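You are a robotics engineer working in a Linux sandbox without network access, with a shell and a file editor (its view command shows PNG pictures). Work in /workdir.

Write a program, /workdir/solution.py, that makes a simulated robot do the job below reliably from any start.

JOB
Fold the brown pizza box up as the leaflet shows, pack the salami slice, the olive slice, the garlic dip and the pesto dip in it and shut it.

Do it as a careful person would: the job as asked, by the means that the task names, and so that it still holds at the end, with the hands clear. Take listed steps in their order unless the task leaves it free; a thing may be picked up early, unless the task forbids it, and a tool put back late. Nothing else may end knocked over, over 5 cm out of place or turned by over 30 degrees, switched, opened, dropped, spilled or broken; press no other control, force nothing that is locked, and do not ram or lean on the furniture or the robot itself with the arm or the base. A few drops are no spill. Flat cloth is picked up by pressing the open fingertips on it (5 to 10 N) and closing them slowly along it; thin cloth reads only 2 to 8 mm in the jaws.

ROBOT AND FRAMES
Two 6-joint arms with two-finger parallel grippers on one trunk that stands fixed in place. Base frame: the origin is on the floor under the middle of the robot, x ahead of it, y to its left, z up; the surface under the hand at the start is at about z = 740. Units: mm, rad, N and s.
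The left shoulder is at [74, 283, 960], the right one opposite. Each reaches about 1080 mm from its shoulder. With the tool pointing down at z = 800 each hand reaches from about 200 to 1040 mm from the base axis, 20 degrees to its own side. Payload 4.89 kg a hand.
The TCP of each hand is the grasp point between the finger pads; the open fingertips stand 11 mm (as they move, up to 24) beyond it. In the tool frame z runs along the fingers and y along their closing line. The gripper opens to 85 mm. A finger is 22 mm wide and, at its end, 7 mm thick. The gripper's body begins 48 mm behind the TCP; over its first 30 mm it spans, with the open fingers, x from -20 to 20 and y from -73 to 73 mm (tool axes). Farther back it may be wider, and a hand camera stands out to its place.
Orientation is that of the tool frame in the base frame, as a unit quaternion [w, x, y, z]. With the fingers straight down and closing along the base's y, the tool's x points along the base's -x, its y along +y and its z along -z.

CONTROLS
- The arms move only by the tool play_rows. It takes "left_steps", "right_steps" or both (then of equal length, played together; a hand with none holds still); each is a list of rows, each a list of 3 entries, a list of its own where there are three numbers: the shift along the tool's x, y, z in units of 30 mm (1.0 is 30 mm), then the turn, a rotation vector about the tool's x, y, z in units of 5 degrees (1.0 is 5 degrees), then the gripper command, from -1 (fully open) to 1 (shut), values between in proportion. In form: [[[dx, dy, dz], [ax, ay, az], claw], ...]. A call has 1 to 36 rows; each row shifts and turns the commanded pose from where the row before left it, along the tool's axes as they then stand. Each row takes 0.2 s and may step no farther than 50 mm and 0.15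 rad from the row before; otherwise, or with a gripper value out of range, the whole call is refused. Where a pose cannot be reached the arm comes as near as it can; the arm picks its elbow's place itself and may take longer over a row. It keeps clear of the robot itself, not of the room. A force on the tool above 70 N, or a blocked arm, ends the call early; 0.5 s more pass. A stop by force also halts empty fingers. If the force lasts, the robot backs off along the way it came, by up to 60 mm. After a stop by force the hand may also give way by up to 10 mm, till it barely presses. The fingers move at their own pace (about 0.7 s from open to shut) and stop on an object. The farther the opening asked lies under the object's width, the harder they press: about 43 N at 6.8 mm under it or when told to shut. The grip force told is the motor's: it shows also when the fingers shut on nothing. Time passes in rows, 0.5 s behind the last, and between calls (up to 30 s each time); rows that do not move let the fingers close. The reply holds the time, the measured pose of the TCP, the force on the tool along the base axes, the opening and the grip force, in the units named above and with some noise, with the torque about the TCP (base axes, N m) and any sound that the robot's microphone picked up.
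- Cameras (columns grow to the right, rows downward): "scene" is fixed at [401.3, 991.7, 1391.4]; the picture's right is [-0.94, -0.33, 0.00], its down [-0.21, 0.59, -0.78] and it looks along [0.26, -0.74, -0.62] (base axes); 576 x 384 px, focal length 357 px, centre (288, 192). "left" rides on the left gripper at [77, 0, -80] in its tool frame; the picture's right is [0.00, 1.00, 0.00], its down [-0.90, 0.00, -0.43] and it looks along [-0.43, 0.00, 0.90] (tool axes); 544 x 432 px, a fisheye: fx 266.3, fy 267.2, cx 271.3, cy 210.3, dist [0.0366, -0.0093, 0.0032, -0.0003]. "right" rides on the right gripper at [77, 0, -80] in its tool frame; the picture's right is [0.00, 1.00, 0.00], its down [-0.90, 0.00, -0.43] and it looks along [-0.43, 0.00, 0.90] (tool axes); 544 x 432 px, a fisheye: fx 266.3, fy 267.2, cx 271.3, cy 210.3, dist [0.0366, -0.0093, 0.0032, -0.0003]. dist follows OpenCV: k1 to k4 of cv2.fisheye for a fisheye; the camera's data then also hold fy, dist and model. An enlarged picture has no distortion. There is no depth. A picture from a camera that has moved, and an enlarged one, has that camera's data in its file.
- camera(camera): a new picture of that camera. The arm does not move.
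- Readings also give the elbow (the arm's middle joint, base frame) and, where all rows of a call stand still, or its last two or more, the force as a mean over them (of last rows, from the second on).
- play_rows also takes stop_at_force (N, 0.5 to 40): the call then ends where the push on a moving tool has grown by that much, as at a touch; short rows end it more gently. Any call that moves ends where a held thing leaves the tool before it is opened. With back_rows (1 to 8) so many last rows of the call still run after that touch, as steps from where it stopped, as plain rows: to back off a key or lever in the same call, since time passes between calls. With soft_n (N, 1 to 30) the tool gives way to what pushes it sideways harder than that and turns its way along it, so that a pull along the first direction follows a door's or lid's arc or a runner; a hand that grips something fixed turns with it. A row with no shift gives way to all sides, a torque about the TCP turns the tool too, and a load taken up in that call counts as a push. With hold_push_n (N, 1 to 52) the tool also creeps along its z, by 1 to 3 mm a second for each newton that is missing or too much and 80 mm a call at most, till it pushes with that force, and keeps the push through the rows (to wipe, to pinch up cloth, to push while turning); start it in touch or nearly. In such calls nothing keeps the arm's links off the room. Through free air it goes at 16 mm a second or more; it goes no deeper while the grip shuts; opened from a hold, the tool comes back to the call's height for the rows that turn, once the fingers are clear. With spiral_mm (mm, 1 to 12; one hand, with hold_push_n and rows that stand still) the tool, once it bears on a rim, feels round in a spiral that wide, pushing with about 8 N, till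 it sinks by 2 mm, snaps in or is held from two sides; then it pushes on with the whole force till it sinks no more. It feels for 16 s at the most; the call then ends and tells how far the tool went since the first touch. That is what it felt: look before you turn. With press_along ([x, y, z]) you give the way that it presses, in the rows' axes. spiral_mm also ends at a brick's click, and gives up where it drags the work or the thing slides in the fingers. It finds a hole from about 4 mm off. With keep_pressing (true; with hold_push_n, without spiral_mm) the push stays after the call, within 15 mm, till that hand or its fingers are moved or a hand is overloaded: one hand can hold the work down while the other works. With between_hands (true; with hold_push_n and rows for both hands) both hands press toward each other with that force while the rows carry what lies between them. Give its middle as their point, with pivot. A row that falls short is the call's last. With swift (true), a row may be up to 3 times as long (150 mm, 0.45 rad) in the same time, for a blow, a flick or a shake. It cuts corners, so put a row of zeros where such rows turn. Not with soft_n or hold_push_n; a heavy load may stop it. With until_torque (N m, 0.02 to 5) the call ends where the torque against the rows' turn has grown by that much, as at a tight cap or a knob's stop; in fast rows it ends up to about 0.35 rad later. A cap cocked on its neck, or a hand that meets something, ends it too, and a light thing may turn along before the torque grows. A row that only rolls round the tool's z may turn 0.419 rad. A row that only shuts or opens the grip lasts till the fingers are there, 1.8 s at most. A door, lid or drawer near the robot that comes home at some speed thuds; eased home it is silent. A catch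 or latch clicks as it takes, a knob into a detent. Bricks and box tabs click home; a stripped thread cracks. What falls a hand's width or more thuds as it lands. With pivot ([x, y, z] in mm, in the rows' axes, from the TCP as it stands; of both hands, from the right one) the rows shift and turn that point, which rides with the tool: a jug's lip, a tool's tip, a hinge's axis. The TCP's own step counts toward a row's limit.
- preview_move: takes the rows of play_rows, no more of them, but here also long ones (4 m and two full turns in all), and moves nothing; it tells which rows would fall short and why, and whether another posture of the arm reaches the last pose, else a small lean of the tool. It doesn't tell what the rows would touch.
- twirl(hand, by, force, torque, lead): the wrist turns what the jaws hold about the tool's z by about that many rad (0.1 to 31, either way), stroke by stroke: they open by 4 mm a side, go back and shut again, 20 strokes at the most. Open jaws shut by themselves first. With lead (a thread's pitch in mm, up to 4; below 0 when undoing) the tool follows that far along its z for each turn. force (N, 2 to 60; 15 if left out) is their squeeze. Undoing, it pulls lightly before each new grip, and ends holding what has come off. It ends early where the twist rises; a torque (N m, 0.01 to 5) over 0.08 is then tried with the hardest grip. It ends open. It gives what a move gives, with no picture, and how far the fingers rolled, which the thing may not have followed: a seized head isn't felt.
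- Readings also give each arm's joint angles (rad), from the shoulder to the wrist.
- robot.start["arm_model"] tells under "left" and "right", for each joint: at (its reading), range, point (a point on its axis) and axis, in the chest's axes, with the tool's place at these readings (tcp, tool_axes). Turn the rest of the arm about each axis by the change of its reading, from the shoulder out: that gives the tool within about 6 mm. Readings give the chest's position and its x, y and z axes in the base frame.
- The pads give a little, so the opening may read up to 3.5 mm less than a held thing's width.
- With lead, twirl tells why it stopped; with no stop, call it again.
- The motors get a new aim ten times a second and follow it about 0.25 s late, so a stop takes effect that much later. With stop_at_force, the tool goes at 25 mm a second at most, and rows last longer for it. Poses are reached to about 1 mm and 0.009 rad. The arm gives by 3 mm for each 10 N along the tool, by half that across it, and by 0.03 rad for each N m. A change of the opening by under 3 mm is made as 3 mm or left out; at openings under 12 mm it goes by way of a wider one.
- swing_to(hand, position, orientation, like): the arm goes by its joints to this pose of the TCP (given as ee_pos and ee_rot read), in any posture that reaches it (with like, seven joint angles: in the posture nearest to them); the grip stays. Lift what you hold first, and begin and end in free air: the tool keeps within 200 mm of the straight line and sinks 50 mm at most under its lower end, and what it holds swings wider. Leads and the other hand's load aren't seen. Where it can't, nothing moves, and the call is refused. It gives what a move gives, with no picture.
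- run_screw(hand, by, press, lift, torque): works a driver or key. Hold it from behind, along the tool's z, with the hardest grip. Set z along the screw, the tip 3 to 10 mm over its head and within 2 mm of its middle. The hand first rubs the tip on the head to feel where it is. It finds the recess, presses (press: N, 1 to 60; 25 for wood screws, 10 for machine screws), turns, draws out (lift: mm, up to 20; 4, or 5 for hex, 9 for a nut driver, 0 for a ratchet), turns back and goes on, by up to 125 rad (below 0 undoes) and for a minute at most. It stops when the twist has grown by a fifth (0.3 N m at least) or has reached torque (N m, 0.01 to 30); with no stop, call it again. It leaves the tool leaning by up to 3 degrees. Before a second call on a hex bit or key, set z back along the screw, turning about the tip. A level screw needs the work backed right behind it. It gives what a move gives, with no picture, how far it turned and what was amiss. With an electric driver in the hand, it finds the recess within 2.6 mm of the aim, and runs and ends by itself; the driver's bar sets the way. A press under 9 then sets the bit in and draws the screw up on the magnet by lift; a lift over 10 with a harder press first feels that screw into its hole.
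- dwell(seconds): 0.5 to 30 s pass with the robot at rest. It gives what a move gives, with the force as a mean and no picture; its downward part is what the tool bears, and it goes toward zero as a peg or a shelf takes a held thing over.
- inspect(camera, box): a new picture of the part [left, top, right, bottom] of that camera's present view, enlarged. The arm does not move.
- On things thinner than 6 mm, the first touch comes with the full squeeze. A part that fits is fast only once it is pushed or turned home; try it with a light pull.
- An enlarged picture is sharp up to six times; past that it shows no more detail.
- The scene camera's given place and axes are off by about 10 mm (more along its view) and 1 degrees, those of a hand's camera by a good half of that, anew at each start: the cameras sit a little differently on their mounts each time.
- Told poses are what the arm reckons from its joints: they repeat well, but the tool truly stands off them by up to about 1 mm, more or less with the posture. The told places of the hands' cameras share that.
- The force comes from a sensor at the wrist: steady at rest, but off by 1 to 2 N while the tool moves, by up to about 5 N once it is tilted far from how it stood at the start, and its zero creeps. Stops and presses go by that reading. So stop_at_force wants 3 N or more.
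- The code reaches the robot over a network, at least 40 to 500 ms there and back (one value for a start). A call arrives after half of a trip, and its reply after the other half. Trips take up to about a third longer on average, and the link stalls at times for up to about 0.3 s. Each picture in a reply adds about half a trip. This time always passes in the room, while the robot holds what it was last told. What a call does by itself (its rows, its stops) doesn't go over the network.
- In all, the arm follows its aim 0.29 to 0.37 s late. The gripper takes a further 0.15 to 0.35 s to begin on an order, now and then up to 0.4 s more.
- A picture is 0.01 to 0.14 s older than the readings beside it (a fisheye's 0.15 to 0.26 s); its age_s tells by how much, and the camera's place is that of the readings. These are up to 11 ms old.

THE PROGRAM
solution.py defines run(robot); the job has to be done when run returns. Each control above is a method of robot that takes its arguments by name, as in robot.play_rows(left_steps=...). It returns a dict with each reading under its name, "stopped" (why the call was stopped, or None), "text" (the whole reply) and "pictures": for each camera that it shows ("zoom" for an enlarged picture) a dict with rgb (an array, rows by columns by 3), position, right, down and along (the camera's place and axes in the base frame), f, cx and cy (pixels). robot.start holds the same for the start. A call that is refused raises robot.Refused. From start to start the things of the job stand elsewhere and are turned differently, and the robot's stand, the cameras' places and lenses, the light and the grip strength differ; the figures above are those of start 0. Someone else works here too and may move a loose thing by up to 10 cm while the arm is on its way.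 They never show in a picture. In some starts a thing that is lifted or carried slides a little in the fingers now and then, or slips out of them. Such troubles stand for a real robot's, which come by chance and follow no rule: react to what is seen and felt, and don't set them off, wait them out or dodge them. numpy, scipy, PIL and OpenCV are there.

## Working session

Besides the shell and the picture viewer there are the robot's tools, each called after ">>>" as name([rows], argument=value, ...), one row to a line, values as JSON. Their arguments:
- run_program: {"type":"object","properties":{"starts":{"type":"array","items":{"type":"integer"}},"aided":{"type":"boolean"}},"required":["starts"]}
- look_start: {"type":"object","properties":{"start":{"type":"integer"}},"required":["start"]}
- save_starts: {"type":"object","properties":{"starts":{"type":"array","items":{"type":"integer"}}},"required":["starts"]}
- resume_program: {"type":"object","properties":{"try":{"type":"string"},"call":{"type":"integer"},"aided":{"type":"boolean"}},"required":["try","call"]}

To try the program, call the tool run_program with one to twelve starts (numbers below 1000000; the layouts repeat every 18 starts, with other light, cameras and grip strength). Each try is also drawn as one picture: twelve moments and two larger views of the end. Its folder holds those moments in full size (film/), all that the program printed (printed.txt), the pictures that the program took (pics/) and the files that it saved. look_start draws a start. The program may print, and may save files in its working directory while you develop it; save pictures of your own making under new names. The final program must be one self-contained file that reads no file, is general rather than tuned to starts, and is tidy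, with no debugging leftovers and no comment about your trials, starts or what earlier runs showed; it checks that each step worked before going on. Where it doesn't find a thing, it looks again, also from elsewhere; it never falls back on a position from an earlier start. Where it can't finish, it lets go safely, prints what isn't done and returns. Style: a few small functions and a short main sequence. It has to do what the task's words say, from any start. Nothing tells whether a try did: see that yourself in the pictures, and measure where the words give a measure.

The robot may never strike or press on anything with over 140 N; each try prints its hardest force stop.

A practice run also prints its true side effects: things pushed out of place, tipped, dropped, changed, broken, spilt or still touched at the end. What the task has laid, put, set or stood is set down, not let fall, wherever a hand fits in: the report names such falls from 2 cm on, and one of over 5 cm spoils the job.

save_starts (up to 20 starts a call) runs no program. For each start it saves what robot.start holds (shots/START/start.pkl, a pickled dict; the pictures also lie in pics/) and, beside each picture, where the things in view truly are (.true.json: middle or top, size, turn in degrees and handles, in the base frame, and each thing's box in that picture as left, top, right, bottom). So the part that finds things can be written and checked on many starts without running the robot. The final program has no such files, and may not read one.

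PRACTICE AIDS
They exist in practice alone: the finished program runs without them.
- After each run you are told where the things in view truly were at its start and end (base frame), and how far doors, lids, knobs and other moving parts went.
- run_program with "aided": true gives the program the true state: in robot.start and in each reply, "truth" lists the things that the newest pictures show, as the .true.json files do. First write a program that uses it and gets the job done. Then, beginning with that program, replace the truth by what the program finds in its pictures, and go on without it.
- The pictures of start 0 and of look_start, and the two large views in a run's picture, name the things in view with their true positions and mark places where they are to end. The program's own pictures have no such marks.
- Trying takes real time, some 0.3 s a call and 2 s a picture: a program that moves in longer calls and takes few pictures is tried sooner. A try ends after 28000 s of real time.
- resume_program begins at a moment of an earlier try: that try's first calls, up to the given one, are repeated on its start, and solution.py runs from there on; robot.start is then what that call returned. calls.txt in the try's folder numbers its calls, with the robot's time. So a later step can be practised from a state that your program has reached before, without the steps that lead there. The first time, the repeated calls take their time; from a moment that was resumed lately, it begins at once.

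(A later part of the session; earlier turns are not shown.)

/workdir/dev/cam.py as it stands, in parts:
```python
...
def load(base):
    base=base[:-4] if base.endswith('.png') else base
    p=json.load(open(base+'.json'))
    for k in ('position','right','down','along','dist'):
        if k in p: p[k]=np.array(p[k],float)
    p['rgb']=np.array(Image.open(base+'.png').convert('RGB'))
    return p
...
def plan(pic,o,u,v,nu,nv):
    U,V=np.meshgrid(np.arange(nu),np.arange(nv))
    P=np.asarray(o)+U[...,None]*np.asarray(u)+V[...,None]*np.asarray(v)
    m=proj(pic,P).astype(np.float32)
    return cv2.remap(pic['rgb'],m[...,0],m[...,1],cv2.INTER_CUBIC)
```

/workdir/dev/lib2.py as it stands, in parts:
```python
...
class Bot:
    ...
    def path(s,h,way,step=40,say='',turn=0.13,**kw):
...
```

>>> resume_program(try="runs/021_start12", call=49, aided=true)

```text
start 12: the program ran to its end; ended at 168 s after 41 calls; force stops 0; side effects: pizza box is still touched; picture: runs/023_start12/film.png
truly, at the start (base frame, mm): brown pizza box middle [814.0, 304.0, 741.0], turned 33.0 degrees; salami slice middle [791.0, -80.0, 760.0], turned -78.0 degrees; brown pizza box inside top [813.0, 306.0, 743.0], turned 33.0 degrees; olive slice middle [871.0, -64.0, 760.0], turned -78.0 degrees; garlic dip middle [946.0, -13.0, 763.0], turned -78.0 degrees; pesto dip middle [999.0, -74.0, 763.0], turned -78.0 degrees; brown pizza box left lid wing middle [593.0, 449.0, 741.0], turned to 0.0 degrees (shut 90.0, open 0.0); bristle head middle [678.0, -325.0, 759.0], turned -90.0 degrees; soap valve middle [748.0, -255.0, 752.0], turned -90.0 degrees; brown pizza box left back ear middle [651.0, 343.0, 741.0], turned to 0.0 degrees (shut 90.0, open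 0.0); pump spring middle [778.0, -325.0, 753.0], turned -90.0 degrees; brown pizza box lid middle [685.0, 504.0, 741.0], turned to -0.0 degrees (shut 90.0, open 0.0); brown pizza box back wall middle [748.0, 407.0, 741.0], turned to -0.0 degrees (shut 90.0, open 0.0); pump piston middle [848.0, -280.0, 754.0], turned -90.0 degrees; brown pizza box left side middle [716.0, 241.0, 741.0], turned to 0.0 degrees (shut 90.0, open 0.0); brown pizza box lid flap middle [624.0, 598.0, 741.0], turned to 0.0 degrees (shut 90.0, open 0.0)
truly, at the end (base frame, mm): brown pizza box middle [773.0, 236.0, 741.0], turned 5.0 degrees; salami slice middle [791.0, -80.0, 760.0], turned -78.0 degrees; brown pizza box inside top [773.0, 238.0, 743.0], turned 5.0 degrees; olive slice middle [871.0, -64.0, 760.0], turned -78.0 degrees; garlic dip middle [946.0, -13.0, 763.0], turned -78.0 degrees; pesto dip middle [999.0, -74.0, 763.0], turned -78.0 degrees; brown pizza box inner wall middle [785.0, 84.0, 767.0], turned to 87.9 degrees (shut 90.0, open 0.0); brown pizza box front wall middle [783.0, 115.0, 741.0], turned to -0.0 degrees (shut 90.0, open 0.0); brown pizza box wall top middle [785.0, 86.0, 742.0], turned to 4.7 degrees (shut 90.0, open 0.0); brown pizza box back wall middle [764.0, 357.0, 742.0], turned to 0.4 degrees (shut 90.0, open 0.0); brown pizza box left front ear middle [716.0, 135.0, 769.0], turned to 84.9 degrees (shut 90.0, open 0.0); brown pizza box right front ear middle [878.0, 122.0, 766.0], turned to -0.5 degrees (shut 90.0, open 0.0); brown pizza box right side middle [868.0, 244.0, 766.0], turned to 82.8 degrees (shut 90.0, open 0.0); brown pizza box left side middle [680.0, 229.0, 766.0], turned to 84.2 degrees (shut 90.0, open 0.0); brown pizza box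 right back ear middle [858.0, 365.0, 766.0], turned to -0.5 degrees (shut 90.0, open 0.0); brown pizza box left back ear middle [670.0, 349.0, 766.0], turned to -0.5 degrees (shut 90.0, open 0.0)
truly, parts that move: brown pizza box left lid wing turns from 90 (shut) to 0 (open) degrees: 0 at the start, 0 to 0 on the way, 0 at the end; brown pizza box left back ear turns from 90 (shut) to 0 (open) degrees: 0 at the start, -0.5 to 0 on the way, -0.5 at the end; brown pizza box lid turns from 90 (shut) to 0 (open) degrees: -0 at the start, -0.4 to -0 on the way, -0.4 at the end; brown pizza box back wall turns from 90 (shut) to 0 (open) degrees: -0 at the start, -0 to 0.4 on the way, 0.4 at the end; brown pizza box left side turns from 90 (shut) to 0 (open) degrees: 0 at the start, 0 to 92.5 on the way, 84.2 at the end; brown pizza box lid flap turns from 90 (shut) to 0 (open) degrees: 0 at the start, 0 to 0 on the way, 0 at the end; brown pizza box front wall turns from 90 (shut) to 0 (open) degrees: 0.1 at the start, -0 to 2.2 on the way, -0 at the end; brown pizza box right side turns from 90 (shut) to 0 (open) degrees: 82.9 at the start, 82.8 to 82.9 on the way, 82.8 at the end
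p 28.8 | (0.7 -0.5 -0.2) stopped in row 1 (right hand): the held thing left the tool; the commanded pose is now the measured one
7 touch l (-0.6 59.0 26.0) d (0.0 0.0 0.0) F (0.7 -1.4 -0.9) op 50.4 | (1.1 0.3 0.0) TOUCH
9   T LS=84 RS=83
   at [771.2 235.2 740. ] 4.42
12 ear30 r (-85.9 -137.6 34.2) d (-0.9 -0.1 -0.2) F (-0.8 0.3 0.9) op 0.0 | (-8.2 -2.6 44.8) 
13   T LFE=24 LS=92 RS=83
14 ear r (-53.8 -71.4 34.4) d (-0.3 -0.2 0.0) F (1.6 -1.1 3.1) op 0.0 | (-6.2 -2.1 44.1) 
15   T LFE=143 LS=90 RS=83
16 dwell r (-53.7 -71.5 34.4) d (-0.2 -0.3 0.0) F (1.9 -0.3 3.3) op 0.0 | (-5.7 -2.3 44.0) 
18  r (72.1 -133.5 111.7) d (0.0 0.0 0.0) F (0.6 0.2 -0.1) op 0.0 | (-5.5 -2.5 45.0) right hand out of reach, approached as far as the arm can: row 4 (row 4: joint 3 at its end (1 is at the shoulder); short by 14.0 mm and 0.035 rad)
19  r (76.3 -134.0 103.2) d (0.0 0.0 0.0) F (1.0 0.0 0.6) op 0.0 | (-5.2 -2.5 45.0) right hand out of reach, approached as far as the arm can: row 1 (row 1: joint 3 at its end (1 is at the shoulder); short by 22.0 mm and 0.017 rad)
20 ear30 r (83.3 -137.2 87.2) d (0.0 0.0 0.0) F (0.6 0.4 -0.1) op 0.0 | (-5.6 -2.4 45.6) right hand out of reach, approached as far as the arm can: row 1 (row 1: joint 3 at its end (1 is at the shoulder); short by 10.0 mm and 0.017 rad)
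21   T LFE=85 LS=84 RS=83
22 ear r (45.7 -76.9 31.8) d (0.3 -0.0 0.3) F (1.5 -0.2 0.6) op 0.0 | (-5.2 -2.2 45.3) 
23   T LFE=85 LS=84 RS=83
24 dwell r (45.7 -76.9 31.7) d (0.3 -0.0 0.2) F (1.7 -0.0 0.8) op 0.0 | (-4.9 -2.3 45.0) 
26   T LFE=85 LS=84 RS=83
   at [773.  235.8 740. ] 4.73
CHECK 26
29 touch r (0.5 -164.0 14.2) d (0.0 0.0 0.0) F (0.4 0.1 1.6) op 84.8 | (-4.0 -2.0 45.0) TOUCH
30 120 r (-0.3 -87.5 49.8) d (-0.3 -0.6 -0.2) F (1.3 -3.7 1.0) op 85.2 | (-4.0 -1.7 44.7) 
31   T FW=2 IW=112 LFE=85 LS=84 RS=83 WT=13
32 135 r (-0.7 -79.9 45.1) d (-0.7 -0.8 0.4) F (0.4 -3.5 1.5) op 85.2 | (-3.9 -1.3 44.9) 
33   T FW=2 IW=125 LFE=85 LS=84 RS=83 WT=13
34 150 r (-0.3 -74.6 38.4) d (-0.3 -1.2 0.7) F (0.3 -2.6 1.9) op 85.2 | (-3.9 -0.5 44.6) 
35   T FW=2 IW=137 LFE=85 LS=84 RS=83 WT=13
36 160 r (-0.2 -71.6 32.5) d (-0.2 -1.0 0.8) F (0.9 -2.3 2.8) op 85.2 | (-3.8 -1.2 44.9) 
37   T FW=1 IW=146 LFE=85 LS=84 RS=83 WT=13
38 dwell r (-0.2 -71.4 32.3) d (-0.2 -0.8 0.6) F (0.9 -1.9 2.4) op 85.2 | (-3.6 -1.0 44.8) 
39   T FW=1 IW=148 LFE=85 LS=84 RS=83 WT=12
40 off r (-0.8 -123.9 53.2) d (-0.8 -0.5 -0.5) F (0.5 0.6 0.6) op 84.8 | (-3.7 -0.6 44.4) 
41   T IW=88 LFE=85 LS=84 RS=83 WT=5
CHECK 41
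```

```bash
cd /workdir; ls; ls dev runs
```

```text
dev
pics
runs
shots
solution.py
start0
dev:
cam.py
exp.py
exp15.py
ik.py
lib0.py
lib1.py
lib2.py
m.png
m2.png
mont.py
r2.py
reach.py
sheet.py
sheet_left0.png
sheet_left1.png
sheet_right0.png
sheet_right1.png
sheet_scene0.png
sheet_scene1.png

runs:
002_start3
003_start3
004_start3
005_start3
006_start3
007_start3
008_start3
009_start3
010_start3
011_start3
012_start3
013_start3
014_start12
015_start12
015_start3
016_start12
017_start12
018_start12
019_start12
020_start12
021_start12
022_start12
023_start12
```

```bash
cd /workdir; cat dev/lib2.py; echo -------; cat dev/exp.py; echo ------; cat dev/ik.py; echo -----; cat dev/cam.py
```

```text
import numpy as np, cv2
from scipy.spatial.transform import Rotation as Rot
np.set_printoptions(precision=1,suppress=True,linewidth=200)
def quat_R(q): return Rot.from_quat([q[1],q[2],q[3],q[0]]).as_matrix()
DOWN=np.diag([-1.,1,-1])
def Rx(d): return Rot.from_euler('x',d,degrees=True).as_matrix()
def Ry(d): return Rot.from_euler('y',d,degrees=True).as_matrix()
def Rz(d): return Rot.from_euler('z',d,degrees=True).as_matrix()
def V(*a): return np.array(a,float)
def sind(a): return np.sin(np.radians(a))
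def cosd(a): return np.cos(np.radians(a))
def G(mm): return float(np.clip(1-mm/42.5,-1,1))
SH={'left side':'LS','right side':'RS','left front ear':'LFE','right front ear':'RFE','left back ear':'LBE','right back ear':'RBE','front wall':'FW','wall top':'WT','inner wall':'IW','back wall':'BW','lid':'LID','left lid wing':'LW','right lid wing':'RW','lid flap':'FL'}
HANDS=('left','right')
class Bot:
    def __init__(s,robot,o=None,yaw=0):
        s.r=robot; s.last=robot.start
        s.grip={h:(1. if robot.start[h+'_opening']<2 else G(robot.start[h+'_opening'])) for h in HANDS}
        s.o=np.zeros(3) if o is None else np.array(o,float); s.B=Rz(yaw); s.n=0
        s.cmd={h:s.wpose(h) for h in HANDS}
    def wpose(s,h): return np.array(s.last[h+'_ee_pos'],float),quat_R(s.last[h+'_ee_rot'])
    def meas(s,h):
        p,R=s.wpose(h); return s.B.T@(p-s.o), s.B.T@R
    def pose(s,h):
        p,R=s.cmd[h]; return s.B.T@(p-s.o), s.B.T@R
    def rows(s,h,way,step,turn=0.13):
        p0,R0=s.pose(h); rows=[]; poses=[]
        for w in way:
            p,R=np.array(w[0],float),w[1]
            if len(w)>2: s.grip[h]=w[2]
            rv=Rot.from_matrix(R0.T@R).as_rotvec()
            n=int(max(1,np.ceil(np.linalg.norm(p-p0)/step),np.ceil(np.linalg.norm(rv)/turn)))
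            for i in range(n):
                Ri=R0@Rot.from_rotvec(rv*i/n).as_matrix()
                rows.append([(Ri.T@(p-p0)/n/30).tolist(),(np.degrees(rv)/n/5).tolist(),s.grip[h]])
                poses.append((s.o+s.B@(p0+(p-p0)*(i+1)/n),s.B@R0@Rot.from_rotvec(rv*(i+1)/n).as_matrix()))
            p0,R0=p,R
        return rows,poses
    def path(s,h,way,step=40,say='',turn=0.13,**kw):
        rows,poses=s.rows(h,way,step,turn)
        for i in range(0,len(rows),36):
            s.last=s.r.play_rows(**{h+'_steps':rows[i:i+36]},**kw); s.n+=1
            s.cmd[h]=poses[min(i+35,len(rows)-1)]
            if s.last['stopped'] or 'out of reach' in s.last['text']: s.cmd[h]=s.wpose(h)
            s.show(h,say)
            if 'passed its limit' in s.last['text']: raise SystemExit('force stop')
            if s.last['stopped']: break
        return s.last
    def both(s,L,Rr,say='',**kw):
        a,pa=s.rows('left',L,1e9,1e9); c,pc=s.rows('right',Rr,1e9,1e9)
        s.last=s.r.play_rows(left_steps=a,right_steps=c,**kw); s.n+=1
        s.cmd={'left':pa[-1],'right':pc[-1]}
        if s.last['stopped']: s.sync('left'); s.sync('right')
        s.show('left',say); return s.last
    def move(s,h,p,R,grip=None,**kw):
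        if grip is not None: s.grip[h]=grip
        return s.path(h,[(p,R)],**kw)
    def shift(s,h,d,**kw):
        p,R=s.pose(h); return s.move(h,p+d,R,**kw)
    def still(s,h,n=3,say='',grip=None,**kw):
        if grip is not None: s.grip[h]=grip
        s.last=s.r.play_rows(**{h+'_steps':[[[0,0,0],[0,0,0],s.grip[h]]]*n},**kw); s.n+=1; s.show(h,say); return s.last
    def sync(s,h): s.cmd[h]=s.wpose(h)
    def force(s,h): return s.B.T@np.array(s.last[h+'_contact_force'])
    def show(s,h,say=''):
        o='left' if h=='right' else 'right'
        L=s.last
        extra=[l for l in L['text'].split('\n') if not l.startswith(('time','left_','right_','chest','left joints','right joints'))]
        e=' '.join(extra)
        if 'by as much as was asked' in e: e='TOUCH'
        f=lambda v:'('+' '.join(f'{x:.1f}' for x in v)+')'
        if say or e: print(s.n,say,h[0],f(s.meas(h)[0]),'d',f(s.meas(h)[0]-s.pose(h)[0]),'F',f(s.force(h)),'op',L[h+'_opening'],'|',f(s.force(o)),e[:200])
    def truth(s,cam='scene',box=None):
        r=s.r.camera(camera=cam) if box is None else s.r.inspect(camera=cam,box=box); s.n+=1
        out=[]
        for t in r.get('truth',[]):
            n=t['name'].replace('brown pizza box','').strip()
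            if n in SH and abs(t['now'])>0.5: out.append(f"{SH[n]}={t['now']:.0f}")
            if n=='' and False: pass
        print(s.n,'  T',' '.join(sorted(out))); return r
def proj(pic,P):
    d=np.asarray(P,float)-pic['position']
    x,y,z=d@pic['right'],d@pic['down'],d@pic['along']
    if pic.get('model')=='fisheye':
        r=np.hypot(x,y)+1e-9; th=np.arctan2(r,z); k=pic['dist']
        t=th*(1+k[0]*th**2+k[1]*th**4+k[2]*th**6+k[3]*th**8)
        return np.stack([pic['cx']+pic['f']*t*x/r,pic['cy']+pic['fy']*t*y/r],-1)
    return np.stack([pic['cx']+pic['f']*x/z,pic['cy']+pic['f']*y/z],-1)
def ext(w): return -32.3+np.sqrt(57**2-(w/2-5.2)**2)
def hold(b,h,x,y,w=50,n=45,lean=25):
    s=1 if h=='left' else -1
    R=Rx(-lean*s)@Rz(-90*s)@DOWN
    p=V(x,y,3)-R@V(0,0,ext(w))
    b.move(h,p+[0,0,75],R,grip=G(w))
    b.move(h,p+[0,0,9],R)
    b.shift(h,[0,0,-20],stop_at_force=5,say='touch')
    b.still(h,n=5,hold_push_n=n,keep_pressing=True,press_along=(R.T@V(0,0,-1)).tolist())
def locate(b,r):
    T={t['name'].replace('brown pizza box','').strip():t for t in r['truth']}
    if '' in T:
        M={'':(0,0),'front wall':(0,-96.5),'back wall':(0,96.5),'left side':(-91.5,-0.5),'right side':(91.5,-0.5)}
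        yaw=T['']['yaw']
        if 'lid' in T and abs(T.get('back wall',{'now':0})['now'])<3: M['lid']=(0,146.5)
        if 'lid flap' in T and abs(T.get('back wall',{'now':0})['now'])<3: M['lid flap']=(0,329.5)
        A=np.array([M[k] for k in M if k in T],float); P=np.array([T[k].get('pivot',T[k]['centre'])[:2] for k in M if k in T])
        if len(A)>2:
            a=(A-A.mean(0))@[1,1j]; p=(P-P.mean(0))@[1,1j]; yaw=np.degrees(np.angle((p*a.conj()).sum()))
        b.B=Rz(yaw); b.o=V(*(P.mean(0)-b.B[:2,:2]@A.mean(0)),740)
        print('   at',b.o,round(yaw,2))

def wait(b,t,h='left'):
    b.last=b.r.dwell(seconds=t); b.n+=1; b.show(h,'dwell')
def release(b,h,up=110):
    b.sync(h); b.shift(h,[0,0,40],say='release'); b.sync(h); b.shift(h,[0,0,up-40])
def park(b,h):
    s=1 if h=='left' else -1
    p,R=b.pose(h); b.path(h,[(V(p[0],p[1],max(p[2],170)),R),(V(-80,230*s,200),R)])
def drag(b,to,yaw):
    Rs={'left':Rz(-90)@DOWN,'right':Rz(10)@Ry(-25)@DOWN}
    P={'left':V(-30,200,3),'right':V(-60,-130,3)}
    for h in HANDS:
        P[h]=P[h]-Rs[h]@V(0,0,24.4)
        b.move(h,P[h]+[0,0,80],Rs[h],grip=1); b.move(h,P[h]+[0,0,10],Rs[h])
        b.shift(h,[0,0,-20],stop_at_force=4,say='touch')
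    P={h:b.pose(h)[0]-[0,0,4] for h in HANDS}
    d=b.B.T@(V(*to,740)-b.o); a=yaw-np.degrees(np.arctan2(b.B[1,0],b.B[0,0]))
    ways={h:[(Rz(a*t)@P[h]+d*t,Rz(a*t)@Rs[h]) for t in np.r_[0,0,np.linspace(0,1,14)]] for h in HANDS}
    b.both(ways['left'],ways['right'],say='drag')
    b.both(*[[(ways[h][-1][0]+[0,0,z],ways[h][-1][1]) for z in (10,40,80,120)] for h in HANDS],say='up')
def side(b,s,Y=15):
    RR=Ry(4*s)@Rz(-90)@DOWN
    off=Ry(4*s)@V(42.5*s,0,-11)
    def tip(a,r): return V(s*(91.5+r*cosd(a)),Y,r*sind(a))-off
    b.move('left',tip(0,53)+[0,0,80],RR,grip=-1)
    b.move('left',tip(0,53)+[0,0,7],RR)
    b.shift('left',[0,0,-9],stop_at_force=3,say='touch')
    z=b.pose('left')[0][2]-1.5
    way=[(V(tip(0,r)[0],Y,z),RR) for r in (49,46,43,42.5)]
    way+=[(tip(a,np.interp(a,[0,30,60,90],[42.5,42.5,42,40])),RR) for a in (3,7,12,18,25,32,40,50,60,70,80,90,100,110,120,130,140,147)]
    b.path('left',way,say='up')
    wait(b,12)
    b.path('left',[(tip(a,41),RR) for a in (130,110,90,70)]+[(tip(70,41)+[0,0,60],RR)],say='off')
def ear(b,h,sx,sy,lean=0,top=140,z=10,r=42):
    hinge=V(sx*92.5,sy*93.3,0)
    def at(a):
        R=Rx(lean*np.interp(a,[0,60],[1,.7]))@Ry(-lean*np.interp(a,[0,60],[0,.9]))@DOWN
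        n=V(sx*cosd(a),sy*sind(a),0); c=hinge+r*V(-sx*sind(a),sy*cosd(a),0)
        rad=abs(n@R[:,0])*11+abs(n@R[:,1])*9+1.5
        return c+n*rad+[0,0,z]-R@V(0,0,24.4),R
    p,R=at(-25)
    b.move(h,p+[0,0,80],R,grip=1); b.move(h,p,R)
    b.path(h,[at(a) for a in np.arange(-10,31,10)],say='ear30')
    b.truth('left' if h=='right' else 'right')
    b.path(h,[at(a) for a in np.arange(40,top+1,10)],say='ear')
    b.truth('left' if h=='right' else 'right')
    wait(b,10,h)
    p,R=at(60)
    b.path(h,[at(a) for a in np.arange(top-15,55,-15)]+[(p+[0,0,80],R)])
def lift_end(b,h,sy,edge,R0,X=0,pre=3,end=90):
    """edge-lift of a plate hinged at Y=sy*96.5"""
    r0=edge-96.5
    def pose(a,r,t):
        R=Rx(-sy*t)@R0
        return V(X,sy*(96.5+r*cosd(a)),r*sind(a))-Rx(-sy*t)@V(0,42.5*sy,-11),R
    p,R=pose(0,r0+5,4)
    b.move(h,p+[0,0,80],R,grip=-1); b.move(h,p+[0,0,7],R)
    b.shift(h,[0,0,-9],stop_at_force=3,say='touch')
    z=b.pose(h)[0][2]-1.5
    way=[(V(X,pose(0,r0+d,4)[0][1],z),R) for d in (1,-1,-pre)]
    A=np.degrees(np.array([2,5,10,16,24])/r0); A=np.r_[A,np.linspace(A[-1],end,12)[1:]]
    way+=[pose(a,r0-np.interp(a,[0,35,90],[pre,pre,12]),np.interp(a,[30,90],[4,12])) for a in A]
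    b.path(h,way,say='lift')
    return pose
def outer(Y,z,t,w,X=0,lean=0,sy=-1):
    """pose with the inner tip edge of the outer finger at (X,Y,z); tilt t outward"""
    R=Rx(-sy*t)@Ry(-lean)@DOWN
    return V(X,Y,z)-Rx(-sy*t)@V(0,sy*w/2,0)-R@V(0,0,ext(w)),R,G(w)

def mid(Y,z,t,w,X=0,lean=0,sy=-1):
    R=Rx(-sy*t)@Ry(-lean)@DOWN
    return V(X,Y,z)-R@V(0,0,ext(max(w,3))),R,G(w)
def touch_edge(b,h,Y,sy=-1,X=0):
    p,R,g=outer(Y+sy*5.5,0,4,85,sy=sy,X=X)
    b.move(h,p+[0,0,80],R,grip=-1); b.move(h,p+[0,0,7],R)
    b.shift(h,[0,0,-9],stop_at_force=3,say='touch')
    dz=b.pose(h)[0][2]-1.5-p[2]
    return [outer(Y+sy*d,dz,4,85,sy=sy,X=X) for d in (0.5,-2.5,-5,-5.5)]
def about(axis,deg): return Rot.from_rotvec(np.radians(deg)*np.asarray(axis,float)).as_matrix()
def axes(x,z): return np.column_stack([x,np.cross(z,x),z])
def ear_pose(sx,sy,a,lean,side=87,d=40,zt=22,flip=1):
    S=Ry(sx*(90-side))
    u=V(-sx*sind(a),sy*cosd(a),0); up=V(0,0,1)
    z=-(up*cosd(lean)+u*sind(lean)); x=-(u*cosd(lean)-up*sind(lean))*flip
    tip=V(0,sy*93.3,zt)+u*(d-(35-zt)*sind(lean))
    return V(sx*91.5,0,1.5)+S@(tip-z*24.4),S@axes(x,z)
-------
def run(robot):
    b=Bot(robot); b.grip['right']=G(30); locate(b,b.truth('right'))
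    release(b,'right'); park(b,'right')
    hold(b,'left',0,50,w=50); locate(b,b.truth('right'))
    h='right'
    ear(b,h,-1,-1)
    ear(b,h,1,-1,25); locate(b,b.truth('right'))
    print('CHECK',b.n)
    way=touch_edge(b,h,-200.5)
    def arc(a,c=-148):
        r=np.interp(a,[30,90,150],[47,40,38]); return outer(c-r*cosd(a),r*sind(a)+np.interp(a,[90,150],[0,5]),4,85)
    b.path(h,way+[arc(a) for a in (3,7,12,18,25,32,40,50,60,70,80,90,105,120)],say='120'); b.truth('right')
    for a in (135,150,160):
        b.path(h,[arc(a)],say=f'{a}'); b.truth('right')
    wait(b,10,h); b.truth('right')
    b.path(h,[arc(a) for a in (140,120,100,80)]+[outer(-165,40,4,85)],say='off'); b.truth('right')
    print('CHECK',b.n)
------
import numpy as np, pickle
from scipy.spatial.transform import Rotation as Rot
M=pickle.load(open('/workdir/shots/0/start.pkl','rb'))['arm_model']
IDX=[0,1,3,4,5,6]
def fk(h,q):
    m=M[h]; R=np.eye(3); t=np.zeros(3); ax=[];pt=[]
    for i,j in enumerate(IDX):
        a=np.array(m['axis'][j]); a/=np.linalg.norm(a); p=np.array(m['point'][j])+[0,0,960]
        ax.append(R@a); pt.append(R@p+t)
        Rj=Rot.from_rotvec(a*(q[i]-m['at'][j])).as_matrix()
        t=R@(p-Rj@p)+t; R=R@Rj
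    return R@(np.array(m['tcp'])+[0,0,960])+t, R@np.array(m['tool_axes']).T, np.array(ax), np.array(pt)
def ik(h,p,R,q=None):
    m=M[h]; q=np.array([m['at'][j] for j in IDX]) if q is None else q.copy()
    lo,hi=np.array([m['range'][j] for j in IDX]).T
    for it in range(200):
        pp,RR,ax,pt=fk(h,q)
        e=np.r_[p-pp,300*Rot.from_matrix(R@RR.T).as_rotvec()]
        if np.linalg.norm(e)<0.05: break
        J=np.vstack([np.cross(ax,pp-pt).T,300*ax.T])
        dq=np.linalg.solve(J.T@J+100*np.eye(6),J.T@e); dq*=min(1,0.2/np.abs(dq).max())
        q=np.clip(q+dq,lo,hi)
    return q,np.linalg.norm(e)
-----
import numpy as np, cv2, json
from PIL import Image
def load(base):
    base=base[:-4] if base.endswith('.png') else base
    p=json.load(open(base+'.json'))
    for k in ('position','right','down','along','dist'):
        if k in p: p[k]=np.array(p[k],float)
    p['rgb']=np.array(Image.open(base+'.png').convert('RGB'))
    return p
def proj(pic,P):
    d=np.asarray(P,float)-pic['position']
    x,y,z=d@pic['right'],d@pic['down'],d@pic['along']
    if pic.get('model')=='fisheye':
        r=np.hypot(x,y)+1e-9; th=np.arctan2(r,z); k=pic['dist']
        t=th*(1+k[0]*th**2+k[1]*th**4+k[2]*th**6+k[3]*th**8)
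        return np.stack([pic['cx']+pic['f']*t*x/r,pic['cy']+pic['fy']*t*y/r],-1)
    return np.stack([pic['cx']+pic['f']*x/z,pic['cy']+pic['f']*y/z],-1)
def plan(pic,o,u,v,nu,nv):
    U,V=np.meshgrid(np.arange(nu),np.arange(nv))
    P=np.asarray(o)+U[...,None]*np.asarray(u)+V[...,None]*np.asarray(v)
    m=proj(pic,P).astype(np.float32)
    return cv2.remap(pic['rgb'],m[...,0],m[...,1],cv2.INTER_CUBIC)
```

View /workdir/start0/pics/000_scene.png

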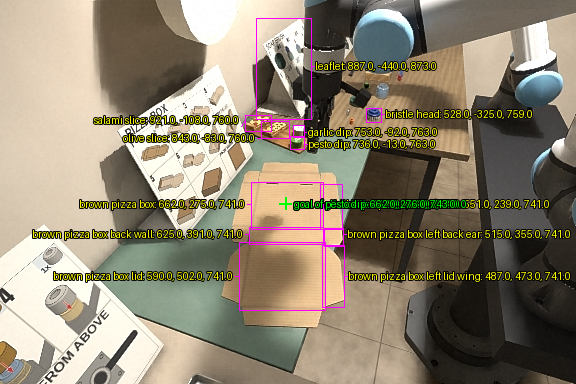

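```bash
cd /workdir; ls runs/023_start12 runs/023_start12/* | head -60; cat runs/023_start12/printed.txt; cat shots/12/pics/*left*.true.json | head -150
```

```text
runs/023_start12/calls.txt
runs/023_start12/film.png
runs/023_start12/printed.txt
runs/023_start12/solution.py

runs/023_start12:
calls.txt
film
film.png
pics
printed.txt
solution.py

runs/023_start12/film:
00_87s.png
01_95s.png
02_100s.png
03_100s.png
04_105s.png
05_121s.png
06_127s.png
07_141s.png
08_152s.png
09_152s.png
10_166s.png
11_168s.png

runs/023_start12/pics:
062_right.json
062_right.png
063_right.json
063_right.png
073_right.json
073_right.png
078_left.json
078_left.png
080_left.json
080_left.png
088_left.json
088_left.png
090_left.json
090_left.png
094_right.json
094_right.png
100_right.json
100_right.png
102_right.json
102_right.png
104_right.json
104_right.png
106_right.json
106_right.png
109_right.json
109_right.png
111_right.json
111_right.png
1   T LS=84 RS=83
   at [771.4 235.6 740. ] 4.56
2 release r (-3.6 -44.8 38.6) d (0.0 0.0 0.0) F (0.8 0.1 -0.1) op 28.8 | (0.7 -0.5 -0.2) stopped in row 1 (right hand): the held thing left the tool; the commanded pose is now the measured one
7 touch l (-0.6 59.0 26.0) d (0.0 0.0 0.0) F (0.7 -1.4 -0.9) op 50.4 | (1.1 0.3 0.0) TOUCH
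9   T LS=84 RS=83
   at [771.2 235.2 740. ] 4.42
12 ear30 r (-85.9 -137.6 34.2) d (-0.9 -0.1 -0.2) F (-0.8 0.3 0.9) op 0.0 | (-8.2 -2.6 44.8) 
13   T LFE=24 LS=92 RS=83
14 ear r (-53.8 -71.4 34.4) d (-0.3 -0.2 0.0) F (1.6 -1.1 3.1) op 0.0 | (-6.2 -2.1 44.1) 
15   T LFE=143 LS=90 RS=83
16 dwell r (-53.7 -71.5 34.4) d (-0.2 -0.3 0.0) F (1.9 -0.3 3.3) op 0.0 | (-5.7 -2.3 44.0) 
18  r (72.1 -133.5 111.7) d (0.0 0.0 0.0) F (0.6 0.2 -0.1) op 0.0 | (-5.5 -2.5 45.0) right hand out of reach, approached as far as the arm can: row 4 (row 4: joint 3 at its end (1 is at the shoulder); short by 14.0 mm and 0.035 rad)
19  r (76.3 -134.0 103.2) d (0.0 0.0 0.0) F (1.0 0.0 0.6) op 0.0 | (-5.2 -2.5 45.0) right hand out of reach, approached as far as the arm can: row 1 (row 1: joint 3 at its end (1 is at the shoulder); short by 22.0 mm and 0.017 rad)
20 ear30 r (83.3 -137.2 87.2) d (0.0 0.0 0.0) F (0.6 0.4 -0.1) op 0.0 | (-5.6 -2.4 45.6) right hand out of reach, approached as far as the arm can: row 1 (row 1: joint 3 at its end (1 is at the shoulder); short by 10.0 mm and 0.017 rad)
21   T LFE=85 LS=84 RS=83
22 ear r (45.7 -76.9 31.8) d (0.3 -0.0 0.3) F (1.5 -0.2 0.6) op 0.0 | (-5.2 -2.2 45.3) 
23   T LFE=85 LS=84 RS=83
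24 dwell r (45.7 -76.9 31.7) d (0.3 -0.0 0.2) F (1.7 -0.0 0.8) op 0.0 | (-4.9 -2.3 45.0) 
26   T LFE=85 LS=84 RS=83
   at [773.  235.8 740. ] 4.73
CHECK 26
29 touch r (0.5 -164.0 14.2) d (0.0 0.0 0.0) F (0.4 0.1 1.6) op 84.8 | (-4.0 -2.0 45.0) TOUCH
30 120 r (-0.3 -87.5 49.8) d (-0.3 -0.6 -0.2) F (1.3 -3.7 1.0) op 85.2 | (-4.0 -1.7 44.7) 
31   T FW=2 IW=112 LFE=85 LS=84 RS=83 WT=13
32 135 r (-0.7 -79.9 45.1) d (-0.7 -0.8 0.4) F (0.4 -3.5 1.5) op 85.2 | (-3.9 -1.3 44.9) 
33   T FW=2 IW=125 LFE=85 LS=84 RS=83 WT=13
34 150 r (-0.3 -74.6 38.4) d (-0.3 -1.2 0.7) F (0.3 -2.6 1.9) op 85.2 | (-3.9 -0.5 44.6) 
35   T FW=2 IW=137 LFE=85 LS=84 RS=83 WT=13
36 160 r (-0.2 -71.6 32.5) d (-0.2 -1.0 0.8) F (0.9 -2.3 2.8) op 85.2 | (-3.8 -1.2 44.9) 
37   T FW=1 IW=146 LFE=85 LS=84 RS=83 WT=13
38 dwell r (-0.2 -71.4 32.3) d (-0.2 -0.8 0.6) F (0.9 -1.9 2.4) op 85.2 | (-3.6 -1.0 44.8) 
39   T FW=1 IW=148 LFE=85 LS=84 RS=83 WT=12
40 off r (-0.8 -123.9 53.2) d (-0.8 -0.5 -0.5) F (0.5 0.6 0.6) op 84.8 | (-3.7 -0.6 44.4) 
41   T IW=88 LFE=85 LS=84 RS=83 WT=5
CHECK 41
{"time_s": 0.0, "things": [{"name": "brown pizza box", "centre": [814.0, 304.0, 741.0], "size": [183.0, 193.0, 3.0], "yaw": 33.0, "tilt": 0, "foot_top_z": [740.0, 743.0], "box": [167, 244, 300, 347]}, {"name": "salami slice", "centre": [791.0, -80.0, 760.0], "size": [100.0, 50.0, 21.0], "yaw": -78.0, "tilt": 0, "foot_top_z": [750.0, 771.0], "box": [30, 267, 73, 302]}, {"name": "brown pizza box inside", "top": [813.0, 306.0, 743.0], "size": [156.0, 156.0], "yaw": 33.0}, {"name": "olive slice", "centre": [871.0, -64.0, 760.0], "size": [100.0, 50.0, 21.0], "yaw": -78.0, "tilt": 0, "foot_top_z": [750.0, 771.0], "box": [50, 296, 93, 329]}, {"name": "garlic dip", "centre": [946.0, -13.0, 763.0], "size": [44.0, 44.0, 27.0], "yaw": -78.0,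 "tilt": 0, "foot_top_z": [750.0, 777.0]}, {"name": "pesto dip", "centre": [999.0, -74.0, 763.0], "size": [44.0, 44.0, 27.0], "yaw": -78.0, "tilt": 0, "foot_top_z": [750.0, 777.0]}, {"name": "brown pizza box left lid wing", "centre": [593.0, 449.0, 741.0], "handles": [[575.0, 451.0, 741.0]], "moves": "turns", "axis": [-0.54, 0.84, 0.0], "pivot": [612.0, 457.0, 741.0], "now": 0.0, "shut_open": [90.0, 0.0], "box": [271, 149, 378, 231]}, {"name": "bristle head", "centre": [678.0, -325.0, 759.0], "size": [54.0, 54.0, 38.0], "yaw": -90.0, "tilt": 0, "foot_top_z": [740.0, 778.0], "box": [-36, 218, -14, 245]}, {"name": "soap valve", "centre": [748.0, -255.0, 752.0], "size": [15.0, 15.0, 25.0], "yaw": -90.0, "tilt": 0, "foot_top_z": [740.0, 765.0], "box": [-4, 251, 6, 264]}, {"name": "brown pizza box left back ear", "centre": [651.0, 343.0, 741.0], "handles": [[647.0, 366.0, 741.0]], "moves": "turns", "axis": [0.84, 0.54, 0.0], "pivot": [665.0, 319.0, 741.0], "now": 0.0, "shut_open": [90.0, 0.0], "box": [219, 208, 269, 246]}, {"name": "pump spring", "centre": [778.0, -325.0, 753.0], "size": [14.0, 14.0, 26.0], "yaw": -90.0, "tilt": 0, "foot_top_z": [740.0, 766.0], "box": [-14, 259, -3, 272]}, {"name": "brown pizza box lid", "centre": [685.0, 504.0, 741.0], "moves": "turns", "axis": [0.84, 0.54, 0.0], "pivot": [735.0, 427.0, 741.0], "now": -0.0, "shut_open": [90.0, 0.0], "box": [270, 165, 417, 303]}, {"name": "brown pizza box back wall", "centre": [748.0, 407.0, 741.0], "moves": "turns", "axis": [0.84, 0.54, 0.0], "pivot": [762.0, 385.0, 741.0], "now": -0.0, "shut_open": [90.0, 0.0], "box": [240, 229, 326, 315]}, {"name": "pump piston", "centre": [848.0, -280.0, 754.0], "size": [19.0, 19.0, 28.0], "yaw": -90.0, "tilt": 0, "foot_top_z": [740.0, 768.0], "box": [6, 282, 19, 298]}, {"name":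 "brown pizza box left side", "centre": [716.0, 241.0, 741.0], "moves": "turns", "axis": [-0.54, 0.84, 0.0], "pivot": [738.0, 255.0, 741.0], "now": 0.0, "shut_open": [90.0, 0.0], "box": [136, 221, 239, 285]}, {"name": "brown pizza box lid flap", "centre": [624.0, 598.0, 741.0], "handles": [[617.0, 609.0, 741.0]], "moves": "turns", "axis": [0.84, 0.54, 0.0], "pivot": [635.0, 581.0, 741.0], "now": 0.0, "shut_open": [90.0, 0.0], "box": [384, 163, 434, 254]}]}
```

```bash
cd /workdir; cat > dev/tab.py <<'E'
import sys; sys.path.insert(0,'dev')
from cam import *
import glob
ims=[]
for s in range(18):
    p=load(glob.glob(f'shots/{s}/pics/*scene.png')[0])
    # x up, y left ; 4 mm/px ; x 1250..400, y 900..-400
    im=plan(p,[1250,900,740],[0,-4,0],[-4,0,0],325,212).copy()
    for y in range(-400,901,200): cv2.line(im,(int((900-y)/4),0),(int((900-y)/4),6),(255,0,0),1); 
    cv2.line(im,(int((900-600)/4),0),(int((900-600)/4),212),(255,0,0),1)
    cv2.putText(im,str(s),(4,205),0,0.6,(255,255,0),2)
    ims.append(im)
ims+= [ims[0]*0]*2
Image.fromarray(np.vstack([np.hstack(ims[i*4:i*4+4]) for i in range(5)])).save('dev/m.png')
E
python3 dev/tab.py
```

```text
(no output)
```

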